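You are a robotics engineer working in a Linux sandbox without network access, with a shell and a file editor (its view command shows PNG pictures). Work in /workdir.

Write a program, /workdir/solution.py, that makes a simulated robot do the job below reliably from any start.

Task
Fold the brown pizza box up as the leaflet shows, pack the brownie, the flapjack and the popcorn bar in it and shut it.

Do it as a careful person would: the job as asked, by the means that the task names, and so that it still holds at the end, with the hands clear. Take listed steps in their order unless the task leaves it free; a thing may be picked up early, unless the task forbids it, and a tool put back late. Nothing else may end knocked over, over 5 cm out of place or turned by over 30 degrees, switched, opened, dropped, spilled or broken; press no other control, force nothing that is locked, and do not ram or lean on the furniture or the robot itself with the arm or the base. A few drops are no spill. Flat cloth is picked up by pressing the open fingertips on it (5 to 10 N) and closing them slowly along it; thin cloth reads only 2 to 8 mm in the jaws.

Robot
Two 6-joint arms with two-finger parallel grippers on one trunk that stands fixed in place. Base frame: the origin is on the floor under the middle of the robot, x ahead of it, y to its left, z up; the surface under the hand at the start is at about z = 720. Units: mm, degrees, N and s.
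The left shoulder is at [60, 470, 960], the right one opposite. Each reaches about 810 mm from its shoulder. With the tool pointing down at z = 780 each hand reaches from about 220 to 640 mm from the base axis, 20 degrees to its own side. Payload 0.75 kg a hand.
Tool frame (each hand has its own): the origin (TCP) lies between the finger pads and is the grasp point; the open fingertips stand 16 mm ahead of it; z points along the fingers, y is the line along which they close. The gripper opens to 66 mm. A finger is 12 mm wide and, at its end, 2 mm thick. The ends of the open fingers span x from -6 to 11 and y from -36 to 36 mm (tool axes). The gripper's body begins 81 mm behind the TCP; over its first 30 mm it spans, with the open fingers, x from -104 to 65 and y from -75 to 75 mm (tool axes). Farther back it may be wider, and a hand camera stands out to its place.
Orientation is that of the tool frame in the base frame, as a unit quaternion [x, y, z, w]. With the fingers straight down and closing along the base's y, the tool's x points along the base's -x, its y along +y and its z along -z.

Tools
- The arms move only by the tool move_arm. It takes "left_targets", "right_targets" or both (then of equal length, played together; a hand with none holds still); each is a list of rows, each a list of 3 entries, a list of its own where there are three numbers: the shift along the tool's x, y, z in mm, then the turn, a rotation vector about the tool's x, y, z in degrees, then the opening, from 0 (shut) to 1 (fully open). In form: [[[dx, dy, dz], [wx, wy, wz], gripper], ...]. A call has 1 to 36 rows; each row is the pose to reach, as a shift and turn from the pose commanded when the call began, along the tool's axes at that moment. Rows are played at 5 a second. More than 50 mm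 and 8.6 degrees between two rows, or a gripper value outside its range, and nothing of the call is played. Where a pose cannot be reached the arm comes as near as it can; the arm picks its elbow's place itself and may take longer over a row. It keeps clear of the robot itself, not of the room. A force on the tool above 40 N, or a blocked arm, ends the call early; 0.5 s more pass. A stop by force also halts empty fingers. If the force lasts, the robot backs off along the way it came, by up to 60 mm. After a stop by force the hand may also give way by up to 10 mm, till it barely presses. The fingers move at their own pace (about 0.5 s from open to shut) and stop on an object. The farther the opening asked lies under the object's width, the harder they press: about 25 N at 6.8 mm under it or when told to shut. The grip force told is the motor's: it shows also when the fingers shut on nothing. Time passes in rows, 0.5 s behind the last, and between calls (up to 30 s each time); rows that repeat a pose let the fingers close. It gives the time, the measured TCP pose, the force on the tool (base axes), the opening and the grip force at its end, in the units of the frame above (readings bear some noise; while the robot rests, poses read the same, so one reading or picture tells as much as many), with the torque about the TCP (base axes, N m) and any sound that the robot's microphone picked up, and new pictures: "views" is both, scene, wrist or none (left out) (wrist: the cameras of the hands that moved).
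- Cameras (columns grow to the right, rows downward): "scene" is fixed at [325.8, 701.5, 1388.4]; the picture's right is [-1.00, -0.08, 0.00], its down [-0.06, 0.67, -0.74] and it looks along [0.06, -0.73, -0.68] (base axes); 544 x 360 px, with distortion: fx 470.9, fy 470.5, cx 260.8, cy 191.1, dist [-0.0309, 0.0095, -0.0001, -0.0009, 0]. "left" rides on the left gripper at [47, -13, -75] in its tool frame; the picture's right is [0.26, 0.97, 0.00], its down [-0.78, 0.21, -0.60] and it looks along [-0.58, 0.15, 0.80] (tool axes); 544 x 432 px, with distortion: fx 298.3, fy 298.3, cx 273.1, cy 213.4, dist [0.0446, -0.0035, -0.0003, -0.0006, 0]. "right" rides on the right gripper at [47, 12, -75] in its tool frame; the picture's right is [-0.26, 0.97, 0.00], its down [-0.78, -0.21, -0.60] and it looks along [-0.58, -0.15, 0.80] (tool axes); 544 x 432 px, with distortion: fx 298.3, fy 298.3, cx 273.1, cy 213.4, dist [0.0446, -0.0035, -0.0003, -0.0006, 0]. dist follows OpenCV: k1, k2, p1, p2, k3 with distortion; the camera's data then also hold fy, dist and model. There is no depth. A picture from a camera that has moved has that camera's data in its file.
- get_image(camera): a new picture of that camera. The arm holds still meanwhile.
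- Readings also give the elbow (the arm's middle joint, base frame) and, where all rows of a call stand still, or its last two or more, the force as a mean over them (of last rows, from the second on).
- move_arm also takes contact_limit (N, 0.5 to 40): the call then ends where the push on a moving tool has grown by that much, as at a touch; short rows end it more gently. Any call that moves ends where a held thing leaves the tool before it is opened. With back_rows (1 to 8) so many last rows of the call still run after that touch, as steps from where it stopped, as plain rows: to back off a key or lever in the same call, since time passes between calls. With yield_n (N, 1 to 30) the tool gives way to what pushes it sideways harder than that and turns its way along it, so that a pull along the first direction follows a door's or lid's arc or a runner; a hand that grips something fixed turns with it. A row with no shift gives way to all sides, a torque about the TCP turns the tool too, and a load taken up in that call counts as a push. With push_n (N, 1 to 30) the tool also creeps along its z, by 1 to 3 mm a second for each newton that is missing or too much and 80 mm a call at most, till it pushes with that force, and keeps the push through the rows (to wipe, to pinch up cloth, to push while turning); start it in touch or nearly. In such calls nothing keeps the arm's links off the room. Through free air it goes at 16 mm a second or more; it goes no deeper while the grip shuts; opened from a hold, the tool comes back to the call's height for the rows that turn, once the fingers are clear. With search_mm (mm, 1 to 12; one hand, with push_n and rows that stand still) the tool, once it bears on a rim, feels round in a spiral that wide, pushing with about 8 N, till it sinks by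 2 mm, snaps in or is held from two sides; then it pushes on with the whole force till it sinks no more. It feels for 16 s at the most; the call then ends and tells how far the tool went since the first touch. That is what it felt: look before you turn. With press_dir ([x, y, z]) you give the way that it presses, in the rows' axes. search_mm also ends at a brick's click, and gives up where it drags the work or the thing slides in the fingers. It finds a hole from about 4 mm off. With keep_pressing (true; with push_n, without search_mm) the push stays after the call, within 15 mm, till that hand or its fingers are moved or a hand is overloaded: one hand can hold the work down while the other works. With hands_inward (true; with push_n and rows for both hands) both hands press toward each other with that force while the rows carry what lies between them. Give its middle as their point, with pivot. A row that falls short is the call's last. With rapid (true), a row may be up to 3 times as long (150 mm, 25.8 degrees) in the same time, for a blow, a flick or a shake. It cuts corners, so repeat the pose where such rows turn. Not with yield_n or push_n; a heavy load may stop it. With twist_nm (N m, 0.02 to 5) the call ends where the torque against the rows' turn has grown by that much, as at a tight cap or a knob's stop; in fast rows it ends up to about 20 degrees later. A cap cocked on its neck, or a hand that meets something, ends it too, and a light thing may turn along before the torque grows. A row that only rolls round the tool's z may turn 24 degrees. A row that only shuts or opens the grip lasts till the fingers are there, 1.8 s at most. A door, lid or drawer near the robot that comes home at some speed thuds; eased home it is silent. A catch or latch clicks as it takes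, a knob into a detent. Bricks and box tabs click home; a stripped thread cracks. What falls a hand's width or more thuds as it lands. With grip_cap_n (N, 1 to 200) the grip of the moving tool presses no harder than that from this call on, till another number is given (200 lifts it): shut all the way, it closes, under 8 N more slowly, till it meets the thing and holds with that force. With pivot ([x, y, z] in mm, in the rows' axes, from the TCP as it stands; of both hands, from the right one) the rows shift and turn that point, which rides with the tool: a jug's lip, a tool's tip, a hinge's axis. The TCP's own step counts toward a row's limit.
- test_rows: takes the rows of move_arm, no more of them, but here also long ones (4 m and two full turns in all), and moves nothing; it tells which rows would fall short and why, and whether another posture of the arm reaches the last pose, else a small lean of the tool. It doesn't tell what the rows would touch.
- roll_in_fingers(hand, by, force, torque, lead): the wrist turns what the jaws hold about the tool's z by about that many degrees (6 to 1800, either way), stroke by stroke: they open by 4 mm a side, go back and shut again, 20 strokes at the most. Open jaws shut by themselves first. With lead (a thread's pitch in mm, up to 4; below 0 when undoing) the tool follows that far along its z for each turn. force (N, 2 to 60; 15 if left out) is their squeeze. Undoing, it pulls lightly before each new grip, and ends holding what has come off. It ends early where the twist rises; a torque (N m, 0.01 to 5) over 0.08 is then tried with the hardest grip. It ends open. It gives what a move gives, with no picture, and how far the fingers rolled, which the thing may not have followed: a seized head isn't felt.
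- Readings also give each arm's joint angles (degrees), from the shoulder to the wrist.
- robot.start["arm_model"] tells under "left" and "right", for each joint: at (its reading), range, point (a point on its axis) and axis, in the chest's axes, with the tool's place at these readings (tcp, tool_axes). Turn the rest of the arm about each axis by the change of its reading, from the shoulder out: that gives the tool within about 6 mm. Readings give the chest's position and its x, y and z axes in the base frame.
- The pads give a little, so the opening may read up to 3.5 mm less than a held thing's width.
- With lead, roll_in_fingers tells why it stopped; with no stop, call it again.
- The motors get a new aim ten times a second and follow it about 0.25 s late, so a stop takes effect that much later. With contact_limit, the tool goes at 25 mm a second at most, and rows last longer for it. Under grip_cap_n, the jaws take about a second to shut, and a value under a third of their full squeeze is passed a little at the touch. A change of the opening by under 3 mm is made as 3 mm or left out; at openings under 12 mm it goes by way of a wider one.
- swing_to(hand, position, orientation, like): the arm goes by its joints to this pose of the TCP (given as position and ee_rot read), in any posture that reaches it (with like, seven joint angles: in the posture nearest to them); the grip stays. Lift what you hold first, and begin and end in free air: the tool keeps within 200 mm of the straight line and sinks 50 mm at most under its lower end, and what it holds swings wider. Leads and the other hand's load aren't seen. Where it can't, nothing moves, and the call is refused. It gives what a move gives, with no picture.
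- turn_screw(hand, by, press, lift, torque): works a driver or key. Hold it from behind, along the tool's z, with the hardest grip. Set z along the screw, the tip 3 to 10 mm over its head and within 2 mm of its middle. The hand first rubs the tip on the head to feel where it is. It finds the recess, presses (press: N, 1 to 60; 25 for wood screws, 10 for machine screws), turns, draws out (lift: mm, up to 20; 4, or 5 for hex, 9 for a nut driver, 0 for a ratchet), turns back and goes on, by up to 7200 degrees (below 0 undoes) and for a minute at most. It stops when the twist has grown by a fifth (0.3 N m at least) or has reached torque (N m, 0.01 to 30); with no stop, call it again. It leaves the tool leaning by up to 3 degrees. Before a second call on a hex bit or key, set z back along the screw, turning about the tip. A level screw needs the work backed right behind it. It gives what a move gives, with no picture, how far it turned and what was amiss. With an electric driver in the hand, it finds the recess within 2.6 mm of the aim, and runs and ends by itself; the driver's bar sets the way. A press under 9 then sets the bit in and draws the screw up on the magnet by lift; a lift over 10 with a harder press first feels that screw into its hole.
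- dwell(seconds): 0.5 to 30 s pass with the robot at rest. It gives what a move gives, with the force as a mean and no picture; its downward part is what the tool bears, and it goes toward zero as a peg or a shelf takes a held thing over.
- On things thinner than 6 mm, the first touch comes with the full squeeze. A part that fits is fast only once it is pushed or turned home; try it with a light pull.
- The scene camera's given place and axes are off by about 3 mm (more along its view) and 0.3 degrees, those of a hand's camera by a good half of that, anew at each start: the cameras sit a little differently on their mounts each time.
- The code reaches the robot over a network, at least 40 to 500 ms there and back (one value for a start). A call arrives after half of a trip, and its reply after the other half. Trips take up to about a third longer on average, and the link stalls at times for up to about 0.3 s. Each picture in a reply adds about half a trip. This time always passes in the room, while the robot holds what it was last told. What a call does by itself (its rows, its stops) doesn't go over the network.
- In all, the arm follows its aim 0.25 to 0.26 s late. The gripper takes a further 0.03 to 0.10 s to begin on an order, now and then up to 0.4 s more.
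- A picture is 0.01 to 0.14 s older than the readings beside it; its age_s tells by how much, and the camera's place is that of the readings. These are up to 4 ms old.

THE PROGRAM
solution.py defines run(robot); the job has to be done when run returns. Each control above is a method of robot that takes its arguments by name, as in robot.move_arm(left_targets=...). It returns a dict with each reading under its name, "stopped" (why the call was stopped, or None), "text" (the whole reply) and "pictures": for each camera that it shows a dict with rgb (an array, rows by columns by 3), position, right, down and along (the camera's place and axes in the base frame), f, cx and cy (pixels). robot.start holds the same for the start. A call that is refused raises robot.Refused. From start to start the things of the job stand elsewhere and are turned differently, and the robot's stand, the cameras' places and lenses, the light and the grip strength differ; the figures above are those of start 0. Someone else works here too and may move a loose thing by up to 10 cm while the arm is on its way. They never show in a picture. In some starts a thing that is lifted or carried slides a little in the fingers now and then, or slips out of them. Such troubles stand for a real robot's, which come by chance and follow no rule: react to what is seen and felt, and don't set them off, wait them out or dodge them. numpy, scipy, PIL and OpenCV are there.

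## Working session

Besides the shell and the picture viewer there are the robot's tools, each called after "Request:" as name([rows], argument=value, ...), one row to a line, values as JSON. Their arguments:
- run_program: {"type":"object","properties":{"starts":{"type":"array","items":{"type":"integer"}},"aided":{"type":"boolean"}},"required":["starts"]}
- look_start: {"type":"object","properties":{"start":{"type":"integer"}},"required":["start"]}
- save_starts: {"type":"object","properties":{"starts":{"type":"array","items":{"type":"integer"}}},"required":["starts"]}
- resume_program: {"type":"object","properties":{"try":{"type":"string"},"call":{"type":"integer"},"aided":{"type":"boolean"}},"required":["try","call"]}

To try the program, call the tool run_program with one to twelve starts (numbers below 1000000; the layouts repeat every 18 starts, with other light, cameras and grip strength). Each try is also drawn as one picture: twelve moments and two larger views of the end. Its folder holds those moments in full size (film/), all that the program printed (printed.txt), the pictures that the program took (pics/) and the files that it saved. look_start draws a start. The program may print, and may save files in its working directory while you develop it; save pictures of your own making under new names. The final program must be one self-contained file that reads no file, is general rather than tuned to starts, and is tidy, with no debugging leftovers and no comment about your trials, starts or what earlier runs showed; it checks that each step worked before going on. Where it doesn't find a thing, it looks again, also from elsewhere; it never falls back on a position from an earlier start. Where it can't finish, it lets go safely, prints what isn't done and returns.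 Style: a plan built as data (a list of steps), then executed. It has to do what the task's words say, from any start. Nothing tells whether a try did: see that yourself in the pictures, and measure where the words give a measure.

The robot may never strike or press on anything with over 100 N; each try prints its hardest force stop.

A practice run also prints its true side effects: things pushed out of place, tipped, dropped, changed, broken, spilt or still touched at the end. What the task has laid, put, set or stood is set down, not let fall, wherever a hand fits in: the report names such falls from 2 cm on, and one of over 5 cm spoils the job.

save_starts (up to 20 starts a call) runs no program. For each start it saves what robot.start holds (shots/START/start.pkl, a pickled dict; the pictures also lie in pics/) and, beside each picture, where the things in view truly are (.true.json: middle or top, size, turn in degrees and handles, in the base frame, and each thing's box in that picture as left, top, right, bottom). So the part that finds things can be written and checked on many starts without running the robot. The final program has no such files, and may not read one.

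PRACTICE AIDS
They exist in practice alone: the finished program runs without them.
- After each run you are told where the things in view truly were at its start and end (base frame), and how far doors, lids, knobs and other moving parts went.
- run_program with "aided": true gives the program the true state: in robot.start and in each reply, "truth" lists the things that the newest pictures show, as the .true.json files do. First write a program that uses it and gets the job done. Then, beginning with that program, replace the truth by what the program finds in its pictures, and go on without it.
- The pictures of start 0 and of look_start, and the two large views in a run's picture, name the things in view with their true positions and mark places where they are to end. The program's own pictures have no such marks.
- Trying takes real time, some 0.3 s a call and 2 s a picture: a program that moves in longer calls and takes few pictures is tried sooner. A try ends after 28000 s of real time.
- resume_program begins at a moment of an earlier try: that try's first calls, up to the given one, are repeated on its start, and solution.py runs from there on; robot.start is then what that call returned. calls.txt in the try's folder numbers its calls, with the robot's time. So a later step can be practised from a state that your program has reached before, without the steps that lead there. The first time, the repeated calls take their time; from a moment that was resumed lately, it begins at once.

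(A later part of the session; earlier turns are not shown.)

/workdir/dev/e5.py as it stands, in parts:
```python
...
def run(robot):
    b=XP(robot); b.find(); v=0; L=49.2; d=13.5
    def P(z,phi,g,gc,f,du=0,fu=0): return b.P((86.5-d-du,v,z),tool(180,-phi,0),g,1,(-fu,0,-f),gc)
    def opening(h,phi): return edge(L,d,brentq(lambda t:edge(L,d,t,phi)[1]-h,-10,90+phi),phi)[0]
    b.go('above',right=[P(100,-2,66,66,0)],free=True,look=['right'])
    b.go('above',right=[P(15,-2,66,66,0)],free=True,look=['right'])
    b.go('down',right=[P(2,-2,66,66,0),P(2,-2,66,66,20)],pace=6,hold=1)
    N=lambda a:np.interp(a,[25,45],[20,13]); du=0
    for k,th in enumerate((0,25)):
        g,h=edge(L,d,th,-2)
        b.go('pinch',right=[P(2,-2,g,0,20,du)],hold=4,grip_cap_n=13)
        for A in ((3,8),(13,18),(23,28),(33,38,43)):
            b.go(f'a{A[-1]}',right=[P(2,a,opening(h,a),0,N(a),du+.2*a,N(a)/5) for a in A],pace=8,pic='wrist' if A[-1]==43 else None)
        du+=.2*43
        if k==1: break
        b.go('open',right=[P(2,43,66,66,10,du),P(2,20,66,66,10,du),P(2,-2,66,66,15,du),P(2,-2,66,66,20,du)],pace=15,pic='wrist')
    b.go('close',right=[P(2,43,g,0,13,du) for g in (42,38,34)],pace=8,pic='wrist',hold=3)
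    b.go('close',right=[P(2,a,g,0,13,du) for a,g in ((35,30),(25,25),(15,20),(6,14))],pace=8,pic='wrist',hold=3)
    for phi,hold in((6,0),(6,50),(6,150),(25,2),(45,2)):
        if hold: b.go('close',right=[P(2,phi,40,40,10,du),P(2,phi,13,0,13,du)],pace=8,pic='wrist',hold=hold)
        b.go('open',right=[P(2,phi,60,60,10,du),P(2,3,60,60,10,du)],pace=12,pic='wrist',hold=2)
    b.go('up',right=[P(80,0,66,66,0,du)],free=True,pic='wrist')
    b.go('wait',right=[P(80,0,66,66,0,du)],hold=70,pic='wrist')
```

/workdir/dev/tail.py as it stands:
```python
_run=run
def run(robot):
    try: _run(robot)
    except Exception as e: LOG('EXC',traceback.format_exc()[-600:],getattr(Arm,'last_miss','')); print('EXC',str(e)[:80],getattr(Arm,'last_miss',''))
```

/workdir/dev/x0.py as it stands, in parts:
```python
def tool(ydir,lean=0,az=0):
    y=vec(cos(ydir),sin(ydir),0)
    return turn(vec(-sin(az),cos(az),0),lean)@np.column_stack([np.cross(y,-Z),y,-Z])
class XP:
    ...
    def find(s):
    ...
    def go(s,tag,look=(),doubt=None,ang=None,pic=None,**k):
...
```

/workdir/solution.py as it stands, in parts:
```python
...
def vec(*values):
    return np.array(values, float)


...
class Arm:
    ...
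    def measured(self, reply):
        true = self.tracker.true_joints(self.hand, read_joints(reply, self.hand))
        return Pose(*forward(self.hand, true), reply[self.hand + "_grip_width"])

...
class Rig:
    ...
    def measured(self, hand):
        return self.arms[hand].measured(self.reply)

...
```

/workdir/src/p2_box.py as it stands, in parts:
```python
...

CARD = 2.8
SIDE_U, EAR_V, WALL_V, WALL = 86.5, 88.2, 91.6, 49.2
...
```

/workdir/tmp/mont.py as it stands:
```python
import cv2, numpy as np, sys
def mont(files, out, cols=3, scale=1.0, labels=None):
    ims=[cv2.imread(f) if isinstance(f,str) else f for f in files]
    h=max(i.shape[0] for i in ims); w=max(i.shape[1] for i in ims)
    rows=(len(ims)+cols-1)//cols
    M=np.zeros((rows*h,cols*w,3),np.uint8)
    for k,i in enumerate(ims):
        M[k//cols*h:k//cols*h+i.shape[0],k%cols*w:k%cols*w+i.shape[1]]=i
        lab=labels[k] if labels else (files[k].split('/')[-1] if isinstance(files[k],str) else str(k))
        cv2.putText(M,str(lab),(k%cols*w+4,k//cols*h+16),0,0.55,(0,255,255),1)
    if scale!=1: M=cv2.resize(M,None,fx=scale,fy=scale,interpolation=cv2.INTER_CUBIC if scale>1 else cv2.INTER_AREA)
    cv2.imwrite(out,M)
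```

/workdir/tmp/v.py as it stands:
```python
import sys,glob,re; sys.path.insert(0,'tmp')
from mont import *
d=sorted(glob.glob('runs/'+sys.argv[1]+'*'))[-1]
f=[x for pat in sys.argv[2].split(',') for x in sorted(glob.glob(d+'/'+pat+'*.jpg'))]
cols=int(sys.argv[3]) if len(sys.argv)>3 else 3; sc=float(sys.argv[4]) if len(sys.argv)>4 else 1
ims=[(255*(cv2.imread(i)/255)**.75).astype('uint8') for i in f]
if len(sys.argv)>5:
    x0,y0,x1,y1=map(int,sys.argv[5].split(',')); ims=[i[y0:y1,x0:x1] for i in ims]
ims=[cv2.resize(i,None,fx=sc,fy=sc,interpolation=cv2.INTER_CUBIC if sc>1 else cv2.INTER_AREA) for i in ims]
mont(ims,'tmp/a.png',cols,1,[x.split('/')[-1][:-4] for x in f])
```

Request:
run_program(starts=[0], aided=true)

```text
start 0: the program ran to its end; ended at 128 s after 39 calls; force stops 0; side effects: none; picture: runs/015_start0/film.png
truly, at the start (base frame, mm): brown pizza box middle [369.0, -119.0, 721.0], turned -165.0 degrees; brownie middle [451.0, 268.0, 736.0], turned -119.0 degrees; brown pizza box inside top [370.0, -121.0, 723.0], turned -165.0 degrees; flapjack middle [511.0, 232.0, 736.0], turned -123.0 degrees; popcorn bar middle [571.0, 196.0, 736.0], turned -120.0 degrees; brown pizza box front wall middle [339.0, -7.0, 721.0], turned to -0.0 degrees (shut 90.0, open 0.0); brown pizza box wall top middle [331.0, 20.0, 721.0], turned to -0.0 degrees (shut 90.0, open 0.0); brown pizza box right side middle [262.0, -149.0, 721.0], turned to 0.0 degrees (shut 90.0, open 0.0); brown pizza box right front ear middle [231.0, -35.0, 721.0], turned to -0.0 degrees (shut 90.0, open 0.0); brown pizza box inner wall middle [324.0, 46.0, 721.0], turned to 0.0 degrees (shut 90.0, open 0.0); brown pizza box left side middle [477.0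, -90.0, 721.0], turned to 0.0 degrees (shut 90.0, open 0.0); brown pizza box left front ear middle [445.0, 23.0, 721.0], turned to -0.0 degrees (shut 90.0, open 0.0); brown pizza box back wall middle [400.0, -231.0, 721.0], turned to -0.0 degrees (shut 90.0, open 0.0); brown pizza box right back ear middle [293.0, -260.0, 721.0], turned to 0.0 degrees (shut 90.0, open 0.0); brown pizza box left back ear middle [507.0, -202.0, 721.0], turned to 0.0 degrees (shut 90.0, open 0.0); small baking tray middle [511.0, 232.0, 723.0], turned -121.0 degrees
truly, at the end (base frame, mm): brown pizza box middle [399.0, -110.0, 721.0], turned -169.0 degrees; brownie middle [451.0, 268.0, 736.0], turned -119.0 degrees; brown pizza box inside top [399.0, -111.0, 723.0], turned -169.0 degrees; flapjack middle [511.0, 232.0, 736.0], turned -123.0 degrees; popcorn bar middle [571.0, 196.0, 736.0], turned -120.0 degrees; brown pizza box right side middle [290.0, -131.0, 722.0], turned to 0.8 degrees (shut 90.0, open 0.0); brown pizza box right back ear middle [312.0, -245.0, 722.0], turned to 0.9 degrees (shut 90.0, open 0.0); brown pizza box right front ear middle [268.0, -16.0, 722.0], turned to 0.5 degrees (shut 90.0, open 0.0); brown pizza box back wall middle [421.0, -224.0, 721.0], turned to -0.0 degrees (shut 90.0, open 0.0); brown pizza box front wall middle [377.0, 4.0, 722.0], turned to 0.4 degrees (shut 90.0, open 0.0); brown pizza box wall top middle [371.0, 32.0, 722.0], turned to -0.1 degrees (shut 90.0, open 0.0); brown pizza box right lid wing middle [344.0, -355.0, 722.0], turned to 0.2 degrees (shut 90.0, open 0.0); brown pizza box inner wall middle [366.0, 59.0, 722.0], turned to -0.0 degrees (shut 90.0, open 0.0); brown pizza box left side middle [508.0, -89.0, 722.0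], turned to 0.2 degrees (shut 90.0, open 0.0); brown pizza box lid middle [442.0, -333.0, 721.0], turned to 0.0 degrees (shut 90.0, open 0.0); small baking tray middle [511.0, 232.0, 723.0], turned -121.0 degrees
truly, parts that move: brown pizza box front wall turns from 90 (shut) to 0 (open) degrees: -0 at the start, -0 to 0.4 on the way, 0.4 at the end; brown pizza box wall top turns from 90 (shut) to 0 (open) degrees: -0 at the start, -0.1 to -0 on the way, -0.1 at the end; brown pizza box right side turns from 90 (shut) to 0 (open) degrees: 0 at the start, -0.1 to 0.8 on the way, 0.8 at the end; brown pizza box right front ear turns from 90 (shut) to 0 (open) degrees: -0 at the start, -0 to 0.5 on the way, 0.5 at the end; brown pizza box inner wall turns from 90 (shut) to 0 (open) degrees: 0 at the start, 0 to 0 on the way, -0 at the end; brown pizza box left side turns from 90 (shut) to 0 (open) degrees: 0 at the start, 0 to 0.2 on the way, 0.2 at the end; brown pizza box left front ear turns from 90 (shut) to 0 (open) degrees: -0 at the start, -0 to 0.4 on the way, 0.3 at the end; brown pizza box back wall turns from 90 (shut) to 0 (open) degrees: -0 at the start, -0 to 0.1 on the way, -0 at the end
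```

```bash
cd /workdir && tail -n +16 $(ls -d runs/* | tail -1)/log.txt
```

```text
9 t21 down mov z[-0.2  1.9] r8: e[1.7 1.  0.9] F[ 6.  4. 22.] T-0.62 g65.4/0.1   
10 t22 pinch mov z[0.1 1.9] r5: e[1.3 0.8 1.1] F[ 8.  5. 21.] T-0.61 g60.3/11.5   
11 t24 a8 mov z[5.5 2. ] r4: e[-11.2   0.4  -1.8] F[-0.  1.  9.] T-0.11 g30.9/0.9   
12 t26 a18 mov z[2.1 2.1] r4: e[-8.3  4.5 -8.5] F[5. 3. 6.] T-0.04 g0.0/19.7   
13 t27 a28 mov z[2.1 2.1] r4: e[ -6.7   4.5 -13. ] F[8. 4. 5.] T-0.06 g0.0/20.2   
14 t29 a43 mov z[7.2 7.2] r7: e[ -6.6   4.2 -13.4] F[8. 4. 3.] T-0.15 g0.0/19.7  TRUE [358.0, -122.0, 721.0] 197.0 t0  
15 t32 open mov z[1.6 4.1] r12: e[-2.4 -0.1  2.8] F[-6. -4. 10.] T0.50 g65.7/0.1  TRUE [369.0, -116.0, 721.0] 196.0 t0 NBE=1 
16 t34 pinch mov z[1.5 1.9] r5: e[ 8.6 -1.   1.7] F[13.  4. 29.] T0.43 g45.6/9.9   
17 t36 a8 mov z[2. 2.] r4: e[-7.1 -0.5 -3. ] F[ 4.  1. 11.] T0.08 g0.0/0.2   
18 t38 a18 mov z[1.7 1.7] r4: e[-3.2 -0.6 -7.5] F[ 7.  2. 10.] T-0.03 g0.0/0.1   
19 t39 a28 mov z[2.2 2.2] r4: e[ -3.7   1.5 -10.6] F[9. 4. 7.] T0.01 g0.0/0.0   
20 t41 a43 mov z[2.7 2.7] r7: e[ -5.3   3.9 -13.8] F[11.  4.  4.] T-0.13 g0.0/0.0  TRUE [379.0, -117.0, 721.0] 195.0 t0 NBE=1 
21 t43 close mov z[2.3 2.3] r6: e[ -1.3   3.8 -10.5] F[11.  6.  7.] T-0.01 g0.0/0.0  TRUE [379.0, -117.0, 721.0] 195.0 t0 NBE=1 
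22 t47 close mov z[1.8 1.8] r15: e[ 3.2  3.4 -0. ] F[-2. -1. 10.] T0.26 g0.0/0.0  TRUE [380.0, -117.0, 721.0] 195.0 t0 NBE=1 
23 t48 open mov z[4.8 2.2] r5: e[-4.8  1.   0.8] F[-7. -4.  2.] T-0.09 g60.0/0.8  TRUE [390.0, -115.0, 721.0] 192.0 t0  
24 t56 close mov z[1.8 1.8] r36: e[-5.5 -0.3  0. ] F[-1. -0. 13.] T0.02 g0.0/2.0   
25 t60 close mov z[1.8 1.8] r18: e[-5.5 -0.3  0. ] F[-0. -1. 13.] T-0.01 g0.0/1.2  TRUE [385.0, -114.0, 721.0] 193.0 t0  
26 t62 open mov z[4.8 2.1] r5: e[-4.2  2.1  0.7] F[-8. -4.  2.] T-0.09 g60.9/0.7  TRUE [392.0, -115.0, 721.0] 191.0 t0  
27 t70 close mov z[1.9 1.9] r36: e[-4.5  0.3  0.1] F[ 2.  2. 11.] T-0.10 g0.0/19.2   
28 t78 close mov z[1.8 1.8] r36: e[-4.6  0.3  0. ] F[ 1.  1. 12.] T-0.06 g0.0/19.5   
29 t86 close mov z[1.8 1.8] r36: e[-4.6  0.3  0. ] F[ 1.  0. 11.] T-0.09 g0.0/19.4   
30 t94 close mov z[1.9 1.9] r36: e[-4.5  0.3  0.1] F[ 1.  1. 11.] T-0.02 g0.0/19.5   
31 t96 close mov z[1.9 1.9] r10: e[-4.6  0.2  0.1] F[ 0.  0. 12.] T-0.03 g0.0/19.2  TRUE [387.0, -113.0, 721.0] 192.0 t0  
32 t98 open mov z[4.9 2.2] r5: e[-5.5  1.1  0.8] F[-7. -4.  1.] T-0.11 g60.6/1.7  TRUE [395.0, -113.0, 721.0] 191.0 t0  
33 t101 close mov z[1.7 1.7] r10: e[-1.9  0.6 -2.3] F[ 7.  3. 13.] T0.18 g0.0/19.9  TRUE [387.0, -113.0, 721.0] 192.0 t0  
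34 t103 open mov z[5.  2.2] r9: e[-4.2  2.   0.9] F[-8. -3. -0.] T-0.08 g60.3/0.7  TRUE [396.0, -113.0, 721.0] 191.0 t0 NS=1 NBE=1 
35 t107 close mov z[1.7 1.7] r15: e[-1.4  0.9 -4.2] F[14.  5. 15.] T0.01 g0.0/10.9  TRUE [391.0, -112.0, 721.0] 191.0 t0 NS=1 NBE=1 
36 t110 open mov z[4.9 2.2] r13: e[-4.  -0.   0.9] F[-7. -4.  1.] T-0.08 g60.6/1.2  TRUE [399.0, -110.0, 721.0] 191.0 t0 NS=1 NBE=1 
37 t112 up mov r4: e[-2.   2.4 -0.7] F[-7. -5. -4.] T0.01 g65.7/0.0  TRUE [399.0, -110.0, 721.0] 191.0 t0 NS=1 NBE=1 
38 t120 wait mov r36: e[0.3 1.  0.6] F[-6. -4. -3.] T0.06 g65.7/0.0   
39 t128 wait mov r35: e[0.6 1.  1. ] F[-4. -2. -3.] T0.05 g65.7/0.0  TRUE [399.0, -110.0, 721.0] 191.0 t0 NS=1 NBE=1 
```

```bash
cd /workdir && cat > dev/e6.py <<'E'
def run(robot):
    b=XP(robot); b.find(); v=0; d=13.5
    def OUT(*a):
        with open('out.txt','a') as f: print(*a,file=f,end=' ')
    def P(z,phi,g,gc,f,du=0,fu=0): return b.P((86.5-d-du,v,z),tool(180,-phi,0),g,1,(-fu,0,-f),gc)
    def st():
        r=b.rig.reply; m=b.rig.measured('right'); z=[(m.pos+m.rot@vec(8,s*m.opening/2,16.9))[2]-720 for s in(-1,1)]
        return f"[g{m.opening}/{r['right_gripper_force']:.0f} z{z[0]:.1f},{z[1]:.1f} T{(r['right_torque']@m.rot)[0]:.1f} a{b.rec.ang.get('near side',0):.1f}]"
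    b.go('above',right=[P(100,-2,66,66,0)],free=True,look=['right'])
    b.go('above',right=[P(15,0,66,66,0,70)],free=True,look=['right'])
    b.go('down',right=[P(2,0,66,66,0,70),P(2,0,66,66,16,70)],pace=6,hold=1); OUT('mu',b.rig.reply['right_wrist_force'],st())
    for c in(3,5,7,9,11):
        b.go('mu',right=[P(2,0,66,0,16,70)],hold=3,grip_cap_n=c); OUT(c,st())
    b.go('up',right=[P(15,0,66,66,0,70)])
    for G,N,t in((6,20,-2.5),(12,20,-2.5),(9,20,-3.2),(9,20,-1.5)):
        b.go('above',right=[P(15,t,66,66,0)],free=True,look=['right'],doubt=[5,5,2])
        b.go('down',right=[P(15,t,66,66,0),P(2,t,66,66,0),P(2,t,66,66,N)],pace=6,hold=1); OUT('\n',G,N,t,st())
        b.go('pinch',right=[P(2,t,63,0,N)],hold=4,grip_cap_n=G,pic='wrist'); OUT(st())
        for a in(-1,0,1.5,3,6,10,15,20):
            b.go(f'a{a}',right=[P(2,a,63,0,N)],pace=8,pic='wrist',hold=0); OUT(a,st())
            if b.rig.reply['right_grip_width']<48: break
        b.go('open',right=[P(2,a,66,66,0)],hold=2)
E
cat src/p[1-5]*.py dev/hook.py dev/x0.py dev/e6.py dev/tail.py > solution.py && python3 tmp/dry.py 0 2>&1 | tail -4
```

```text
dry ok 32 calls 31.4 s
```

Request:
run_program(starts=[0], aided=true)

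```text
start 0: the program ran to its end; ended at 105 s after 60 calls; force stops 0; side effects: bake box is still touched; picture: runs/016_start0/film.png
truly, at the start (base frame, mm): brown pizza box middle [369.0, -119.0, 721.0], turned -165.0 degrees; brownie middle [451.0, 268.0, 736.0], turned -119.0 degrees; brown pizza box inside top [370.0, -121.0, 723.0], turned -165.0 degrees; flapjack middle [511.0, 232.0, 736.0], turned -123.0 degrees; popcorn bar middle [571.0, 196.0, 736.0], turned -120.0 degrees; brown pizza box front wall middle [339.0, -7.0, 721.0], turned to -0.0 degrees (shut 90.0, open 0.0); brown pizza box wall top middle [331.0, 20.0, 721.0], turned to -0.0 degrees (shut 90.0, open 0.0); brown pizza box right side middle [262.0, -149.0, 721.0], turned to 0.0 degrees (shut 90.0, open 0.0); brown pizza box right front ear middle [231.0, -35.0, 721.0], turned to -0.0 degrees (shut 90.0, open 0.0); brown pizza box inner wall middle [324.0, 46.0, 721.0], turned to 0.0 degrees (shut 90.0, open 0.0); brown pizza box left side middle [477.0, -90.0, 721.0], turned to 0.0 degrees (shut 90.0, open 0.0); brown pizza box left front ear middle [445.0, 23.0, 721.0], turned to -0.0 degrees (shut 90.0, open 0.0); brown pizza box back wall middle [400.0, -231.0, 721.0], turned to -0.0 degrees (shut 90.0, open 0.0); brown pizza box right back ear middle [293.0, -260.0, 721.0], turned to 0.0 degrees (shut 90.0, open 0.0); brown pizza box left back ear middle [507.0, -202.0, 721.0], turned to 0.0 degrees (shut 90.0, open 0.0); small baking tray middle [511.0, 232.0, 723.0], turned -121.0 degrees
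truly, at the end (base frame, mm): brown pizza box middle [374.0, -116.0, 721.0], turned -165.0 degrees; brownie middle [451.0, 268.0, 736.0], turned -119.0 degrees; flapjack middle [511.0, 232.0, 736.0], turned -123.0 degrees; popcorn bar middle [571.0, 196.0, 736.0], turned -120.0 degrees; brown pizza box right side middle [268.0, -145.0, 728.0], turned to 16.5 degrees (shut 90.0, open 0.0); brown pizza box right back ear middle [299.0, -257.0, 729.0], turned to 0.3 degrees (shut 90.0, open 0.0); brown pizza box right front ear middle [237.0, -32.0, 728.0], turned to 0.0 degrees (shut 90.0, open 0.0); brown pizza box back wall middle [405.0, -228.0, 722.0], turned to 0.1 degrees (shut 90.0, open 0.0); brown pizza box front wall middle [343.0, -4.0, 722.0], turned to 0.2 degrees (shut 90.0, open 0.0); brown pizza box wall top middle [336.0, 23.0, 722.0], turned to -0.0 degrees (shut 90.0, open 0.0); brown pizza box inner wall middle [329.0, 49.0, 722.0], turned to -0.0 degrees (shut 90.0, open 0.0); brown pizza box left side middle [482.0, -86.0, 722.0], turned to 0.1 degrees (shut 90.0, open 0.0); brown pizza box right lid wing middle [338.0, -365.0, 722.0], turned to 0.1 degrees (shut 90.0, open 0.0); brown pizza box left front ear middle [450.0, 27.0, 722.0], turned to 0.1 degrees (shut 90.0, open 0.0); brown pizza box lid middle [435.0, -335.0, 722.0], turned to -0.1 degrees (shut 90.0, open 0.0); small baking tray middle [511.0, 232.0, 723.0], turned -121.0 degrees
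truly, parts that move: brown pizza box front wall turns from 90 (shut) to 0 (open) degrees: -0 at the start, -0 to 0.2 on the way, 0.2 at the end; brown pizza box wall top turns from 90 (shut) to 0 (open) degrees: -0 at the start, -0 to -0 on the way, -0 at the end; brown pizza box right side turns from 90 (shut) to 0 (open) degrees: 0 at the start, 0 to 41.4 on the way, 16.5 at the end; brown pizza box right front ear turns from 90 (shut) to 0 (open) degrees: -0 at the start, -0 to -0 on the way, 0 at the end; brown pizza box inner wall turns from 90 (shut) to 0 (open) degrees: 0 at the start, 0 to 0 on the way, -0 at the end; brown pizza box left side turns from 90 (shut) to 0 (open) degrees: 0 at the start, 0 to 0.1 on the way, 0.1 at the end; brown pizza box left front ear turns from 90 (shut) to 0 (open) degrees: -0 at the start, -0 to 0.1 on the way, 0.1 at the end; brown pizza box back wall turns from 90 (shut) to 0 (open) degrees: -0 at the start, -0 to 0.2 on the way, 0.1 at the end
```

```bash
cd /workdir && cat $(ls -d runs/* | tail -1)/out.txt
```

```text
mu [-0.8, -2.3, 13.5] [g66.0/0 z1.7,2.0 T-0.1 a0.0] 3 [g64.5/5 z1.8,2.1 T-0.0 a0.0] 5 [g64.5/4 z1.8,2.1 T-0.1 a0.0] 7 [g64.5/4 z1.8,2.1 T-0.0 a0.0] 9 [g60.0/6 z1.7,2.0 T0.0 a0.0] 11 [g48.0/5 z1.7,2.0 T0.1 a0.0] 
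 6 20 -2.5 [g65.7/0 z-1.1,1.9 T-0.0 a0.1] [g60.9/4 z-1.0,2.0 T-0.2 a0.1] -1 [g60.6/4 z0.5,2.0 T-0.6 a1.9] 0 [g60.6/4 z1.6,1.9 T-0.6 a3.3] 1.5 [g60.6/4 z3.1,1.9 T-0.7 a5.2] 3 [g60.6/4 z4.3,1.8 T-0.7 a6.7] 6 [g44.1/1 z5.8,1.8 T-0.4 a0.1] 
 12 20 -2.5 [g65.1/0 z-0.9,2.0 T-0.5 a0.3] [g62.4/12 z-1.0,1.9 T-0.4 a0.3] -1 [g62.4/12 z0.5,1.8 T-0.6 a2.1] 0 [g62.4/12 z1.6,1.9 T-0.7 a3.3] 1.5 [g62.4/12 z3.3,1.8 T-0.7 a5.3] 3 [g62.1/12 z4.7,1.6 T-0.7 a7.3] 6 [g62.1/11 z7.9,1.9 T-0.8 a10.9] 10 [g61.5/10 z12.0,1.7 T-0.7 a16.1] 15 [g60.9/11 z17.2,1.9 T-0.8 a22.4] 20 [g60.3/11 z21.9,1.8 T-0.7 a28.8] 
 9 20 -3.2 [g66.0/0 z-1.1,2.6 T0.7 a8.5] [g60.0/7 z-1.5,1.4 T0.0 a8.5] -1 [g59.7/7 z1.0,1.6 T-0.7 a11.3] 0 [g59.7/8 z1.7,1.7 T-0.7 a12.0] 1.5 [g59.4/8 z3.3,1.6 T-0.6 a14.2] 3 [g59.4/7 z5.1,1.6 T-0.7 a16.3] 6 [g59.1/8 z8.1,1.6 T-0.4 a20.1] 10 [g58.5/7 z12.1,1.8 T-0.7 a25.0] 15 [g57.9/8 z16.6,1.8 T-0.6 a31.0] 20 [g57.3/7 z20.9,1.7 T-0.3 a36.8] 
 9 20 -1.5 [g65.4/0 z-0.3,1.5 T-0.6 a13.3] [g60.6/8 z-0.0,1.6 T-0.6 a14.0] -1 [g60.6/7 z0.7,1.6 T-0.6 a14.9] 0 [g60.3/8 z1.5,1.5 T-0.6 a16.0] 1.5 [g60.3/7 z3.1,1.5 T-0.6 a17.9] 3 [g60.0/7 z4.5,1.4 T-0.6 a19.8] 6 [g59.7/7 z7.7,1.6 T-0.4 a23.8] 10 [g59.1/8 z11.5,1.5 T-0.4 a28.9] 15 [g58.2/8 z16.3,1.7 T-0.7 a35.2] 20 [g57.3/8 z20.6,1.6 T-0.5 a41.4] 
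```

```bash
cd /workdir
python3 - <<'E'
s=open('dev/e5.py').read()
s=s.replace(",-2,",",-2.6,").replace("th,-2)","th,-2.6)").replace("((3,8),(13,18),(23,28),(33,38,43))","((-2,-1,0,2,4,8),(13,18),(23,28),(33,38,43))").replace("du+.2*a,N(a)/5","du").replace("        du+=.2*43\n","        if b.rec.ang['near side']<10: return\n").replace("grip_cap_n=13","grip_cap_n=12")
open('dev/e5.py','w').write(s)
E
sed -i 's/^CARD = 2.8/CARD = 3.0/' src/p2_box.py
cat src/p[1-5]*.py dev/hook.py dev/x0.py dev/e5.py dev/tail.py > solution.py && python3 tmp/dry.py 0 2>&1 | tail -4
```

```text
dry ok 11 calls 13.0 s
```

Request:
run_program(starts=[0], aided=true)

```text
start 0: the program ran to its end; ended at 130 s after 39 calls; force stops 0; side effects: none; picture: runs/017_start0/film.png
truly, at the start (base frame, mm): brown pizza box middle [369.0, -119.0, 721.0], turned -165.0 degrees; brownie middle [451.0, 268.0, 736.0], turned -119.0 degrees; brown pizza box inside top [370.0, -121.0, 723.0], turned -165.0 degrees; flapjack middle [511.0, 232.0, 736.0], turned -123.0 degrees; popcorn bar middle [571.0, 196.0, 736.0], turned -120.0 degrees; brown pizza box front wall middle [339.0, -7.0, 721.0], turned to -0.0 degrees (shut 90.0, open 0.0); brown pizza box wall top middle [331.0, 20.0, 721.0], turned to -0.0 degrees (shut 90.0, open 0.0); brown pizza box right side middle [262.0, -149.0, 721.0], turned to 0.0 degrees (shut 90.0, open 0.0); brown pizza box right front ear middle [231.0, -35.0, 721.0], turned to -0.0 degrees (shut 90.0, open 0.0); brown pizza box inner wall middle [324.0, 46.0, 721.0], turned to 0.0 degrees (shut 90.0, open 0.0); brown pizza box left side middle [477.0, -90.0, 721.0], turned to 0.0 degrees (shut 90.0, open 0.0); brown pizza box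 left front ear middle [445.0, 23.0, 721.0], turned to -0.0 degrees (shut 90.0, open 0.0); brown pizza box back wall middle [400.0, -231.0, 721.0], turned to -0.0 degrees (shut 90.0, open 0.0); brown pizza box right back ear middle [293.0, -260.0, 721.0], turned to 0.0 degrees (shut 90.0, open 0.0); brown pizza box left back ear middle [507.0, -202.0, 721.0], turned to 0.0 degrees (shut 90.0, open 0.0); small baking tray middle [511.0, 232.0, 723.0], turned -121.0 degrees
truly, at the end (base frame, mm): brown pizza box middle [385.0, -114.0, 722.0], turned -164.0 degrees; brownie middle [451.0, 268.0, 736.0], turned -119.0 degrees; brown pizza box inside top [386.0, -116.0, 723.0], turned -164.0 degrees; flapjack middle [511.0, 232.0, 736.0], turned -123.0 degrees; popcorn bar middle [571.0, 196.0, 736.0], turned -120.0 degrees; brown pizza box right side middle [291.0, -141.0, 743.0], turned to 62.8 degrees (shut 90.0, open 0.0); brown pizza box right back ear middle [323.0, -252.0, 743.0], turned to 0.0 degrees (shut 90.0, open 0.0); brown pizza box right front ear middle [259.0, -28.0, 743.0], turned to -0.0 degrees (shut 90.0, open 0.0); brown pizza box back wall middle [417.0, -226.0, 722.0], turned to -0.0 degrees (shut 90.0, open 0.0); brown pizza box front wall middle [353.0, -2.0, 722.0], turned to 0.3 degrees (shut 90.0, open 0.0); brown pizza box wall top middle [345.0, 25.0, 722.0], turned to -0.1 degrees (shut 90.0, open 0.0); brown pizza box inner wall middle [337.0, 51.0, 722.0], turned to -0.0 degrees (shut 90.0, open 0.0); brown pizza box right lid wing middle [352.0, -363.0, 722.0], turned to 0.2 degrees (shut 90.0, open 0.0); brown pizza box left side middle [492.0, -83.0, 722.0], turned to 0.1 degrees (shut 90.0, open 0.0); small baking tray middle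 [511.0, 232.0, 723.0], turned -121.0 degrees; brown pizza box lid middle [448.0, -332.0, 721.0], turned to 0.0 degrees (shut 90.0, open 0.0)
truly, parts that move: brown pizza box front wall turns from 90 (shut) to 0 (open) degrees: -0 at the start, -0 to 0.6 on the way, 0.3 at the end; brown pizza box wall top turns from 90 (shut) to 0 (open) degrees: -0 at the start, -0.1 to -0 on the way, -0.1 at the end; brown pizza box right side turns from 90 (shut) to 0 (open) degrees: 0 at the start, 0 to 121.7 on the way, 62.8 at the end; brown pizza box right front ear turns from 90 (shut) to 0 (open) degrees: -0 at the start, -0 to -0 on the way, -0 at the end; brown pizza box inner wall turns from 90 (shut) to 0 (open) degrees: 0 at the start, 0 to 0 on the way, -0 at the end; brown pizza box left side turns from 90 (shut) to 0 (open) degrees: 0 at the start, 0 to 0.2 on the way, 0.1 at the end; brown pizza box left front ear turns from 90 (shut) to 0 (open) degrees: -0 at the start, -0 to 0.5 on the way, 0.2 at the end; brown pizza box back wall turns from 90 (shut) to 0 (open) degrees: -0 at the start, -0 to 0.2 on the way, -0 at the end
```

```bash
cd /workdir && tail -n +16 $(ls -d runs/* | tail -1)/log.txt
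```

```text
9 t22 down mov z[-0.9  2.3] r9: e[-0.2  1.1  1.1] F[ 3.  2. 21.] T0.74 g66.0/0.0   
10 t23 pinch mov z[-0.4  2.2] r5: e[2.1 0.9 1.4] F[10.  8. 25.] T-0.76 g63.0/11.9   
11 t25 a8 mov r6: e[2.  1.3 0.9] F[12.  7. 26.] T-0.95 g62.4/11.0   
12 t27 a18 mov r4: e[1.4 1.1 0.9] F[13.  8. 27.] T-0.82 g60.9/10.3   
13 t29 a28 mov r4: e[1.3 0.9 1. ] F[14. 10. 27.] T-0.57 g59.1/11.1   
14 t31 a43 mov r7: e[-3.  -0.3 -6. ] F[ 7.  4. 13.] T-0.02 g34.8/0.0  TRUE [372.0, -118.0, 721.0] 195.0 t0 NS=22 
15 t34 open mov z[-0.9  2.6] r13: e[-1.3 -1.4  1.2] F[-4. -4.  6.] T0.05 g65.1/0.1  TRUE [379.0, -115.0, 721.0] 194.0 t0 NS=22 
16 t36 pinch mov z[-0.1  2.1] r5: e[-2.  -1.3  1.2] F[ 4.  2. 18.] T-0.49 g45.6/10.2   
17 t38 a8 mov z[7.9 2.1] r6: e[-0.4 -0.9  0.2] F[ 6.  2. 18.] T-0.47 g42.0/10.0   
18 t40 a18 mov r4: e[ 0.9 -0.9 -0.6] F[10.  5. 24.] T-0.55 g41.4/10.8   
19 t41 a28 mov r4: e[ 1.6 -1.1 -0.7] F[12.  7. 24.] T-0.50 g41.1/10.8   
20 t43 a43 mov r7: e[ 2.3 -1.5 -0. ] F[14.  7. 22.] T-0.34 g40.5/11.4  TRUE [379.0, -115.0, 721.0] 195.0 t0 NS=69 
21 t45 close mov r6: e[ 4.4 -2.4  3.9] F[17.  9. 29.] T-0.19 g40.5/10.9  TRUE [380.0, -114.0, 721.0] 194.0 t0 NS=70 
22 t49 close mov z[7.9 3.4] r15: e[ 4.9 -4.6  3.8] F[ 2. -3. 13.] T0.04 g39.9/12.6  TRUE [392.0, -111.0, 721.0] 193.0 t0 NS=34 
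23 t50 open mov z[4.7 2.3] r5: e[-5.1  0.4  0.8] F[-7. -4.  0.] T-0.05 g60.3/1.1  TRUE [386.0, -116.0, 721.0] 194.0 t0 NS=33 
24 t58 close mov z[7.  2.1] r36: e[ 5.5 -2.1  2.8] F[11.  4. 23.] T-0.00 g42.9/12.1   
25 t63 close mov z[7.  2.2] r18: e[ 4.9 -2.4  2.8] F[11.  3. 24.] T-0.04 g42.9/11.7  TRUE [391.0, -112.0, 721.0] 194.0 t0 NS=36 
26 t64 open mov z[4.6 2.3] r5: e[-3.9  1.6  0.8] F[-8. -4.  1.] T-0.06 g60.3/0.6  TRUE [388.0, -115.0, 721.0] 194.0 t0 NS=35 
27 t72 close mov z[2.5 2.2] r36: e[-7.  -0.9  0.5] F[ 1.  0. 11.] T-0.34 g3.0/11.8   
28 t80 close mov z[2.4 2.2] r36: e[-6.9 -1.   0.5] F[-1. -1. 10.] T-0.32 g3.0/11.7   
29 t88 close mov z[2.5 2.2] r36: e[-6.8 -0.9  0.5] F[-1. -0. 10.] T-0.33 g3.0/11.5   
30 t96 close mov z[2.5 2.2] r36: e[-6.7 -0.9  0.5] F[-1. -1. 10.] T-0.28 g3.0/12.1   
31 t98 close mov z[2.5 2.2] r10: e[-6.7 -0.9  0.5] F[-2. -1. 11.] T-0.24 g3.0/11.7  TRUE [384.0, -113.0, 721.0] 195.0 t0 NS=89 
32 t100 open mov z[5.1 2.6] r5: e[-5.9  1.   1.1] F[-7. -4.  1.] T-0.13 g60.0/1.1  TRUE [389.0, -115.0, 721.0] 194.0 t0 NS=51 
33 t103 close mov z[6.  2.1] r10: e[-3.   0.5  0.2] F[ 7.  5. 18.] T-0.08 g9.3/0.7  TRUE [383.0, -115.0, 721.0] 195.0 t0 NS=101 
34 t106 open mov z[4.8 2.3] r9: e[-4.5  1.9  0.9] F[-7. -4.  1.] T-0.10 g60.0/0.8  TRUE [388.0, -115.0, 721.0] 195.0 t0 NS=54 
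35 t109 close mov z[8.  2.4] r15: e[-3.6  0.4 -0.6] F[ 7.  3. 16.] T0.04 g8.1/3.2  TRUE [383.0, -115.0, 721.0] 195.0 t0 NS=122 
36 t112 open mov z[4.8 2.3] r13: e[-4.8 -0.3  0.9] F[-7. -4.  1.] T-0.05 g60.6/0.7  TRUE [386.0, -113.0, 721.0] 196.0 t0 NS=63 
37 t114 up mov r4: e[-1.1  2.7 -2.1] F[-5. -3. -4.] T-0.03 g65.4/0.0  TRUE [385.0, -114.0, 722.0] 196.0 t0 NS=63 
38 t122 wait mov r36: e[-0.5  0.5  1.9] F[-3. -2. -3.] T0.04 g65.4/0.0   
39 t130 wait mov r35: e[-0.2  0.3  2.4] F[-3. -2. -2.] T0.02 g65.4/0.1  TRUE [385.0, -114.0, 722.0] 196.0 t0 NS=63 
```

```bash
cd /workdir && ls && wc -l src/*.py dev/*.py tmp/base.py tmp/dry.py tmp/v.py
```

```text
dev
pics
runs
shots
solution.py
src
start0
tmp
  108 src/p1_kin.py
  139 src/p2_box.py
  124 src/p3_view.py
  214 src/p4_track.py
  123 src/p5_rig.py
   16 dev/e1.py
   35 dev/e2.py
   25 dev/e3.py
   31 dev/e4.py
   27 dev/e5.py
   22 dev/e6.py
   61 dev/flat0.py
   43 dev/hook.py
   26 dev/kin0.py
   25 dev/lib0.py
   60 dev/lib1.py
    4 dev/tail.py
   29 dev/x0.py
   27 tmp/base.py
   30 tmp/dry.py
   10 tmp/v.py
 1179 total
```

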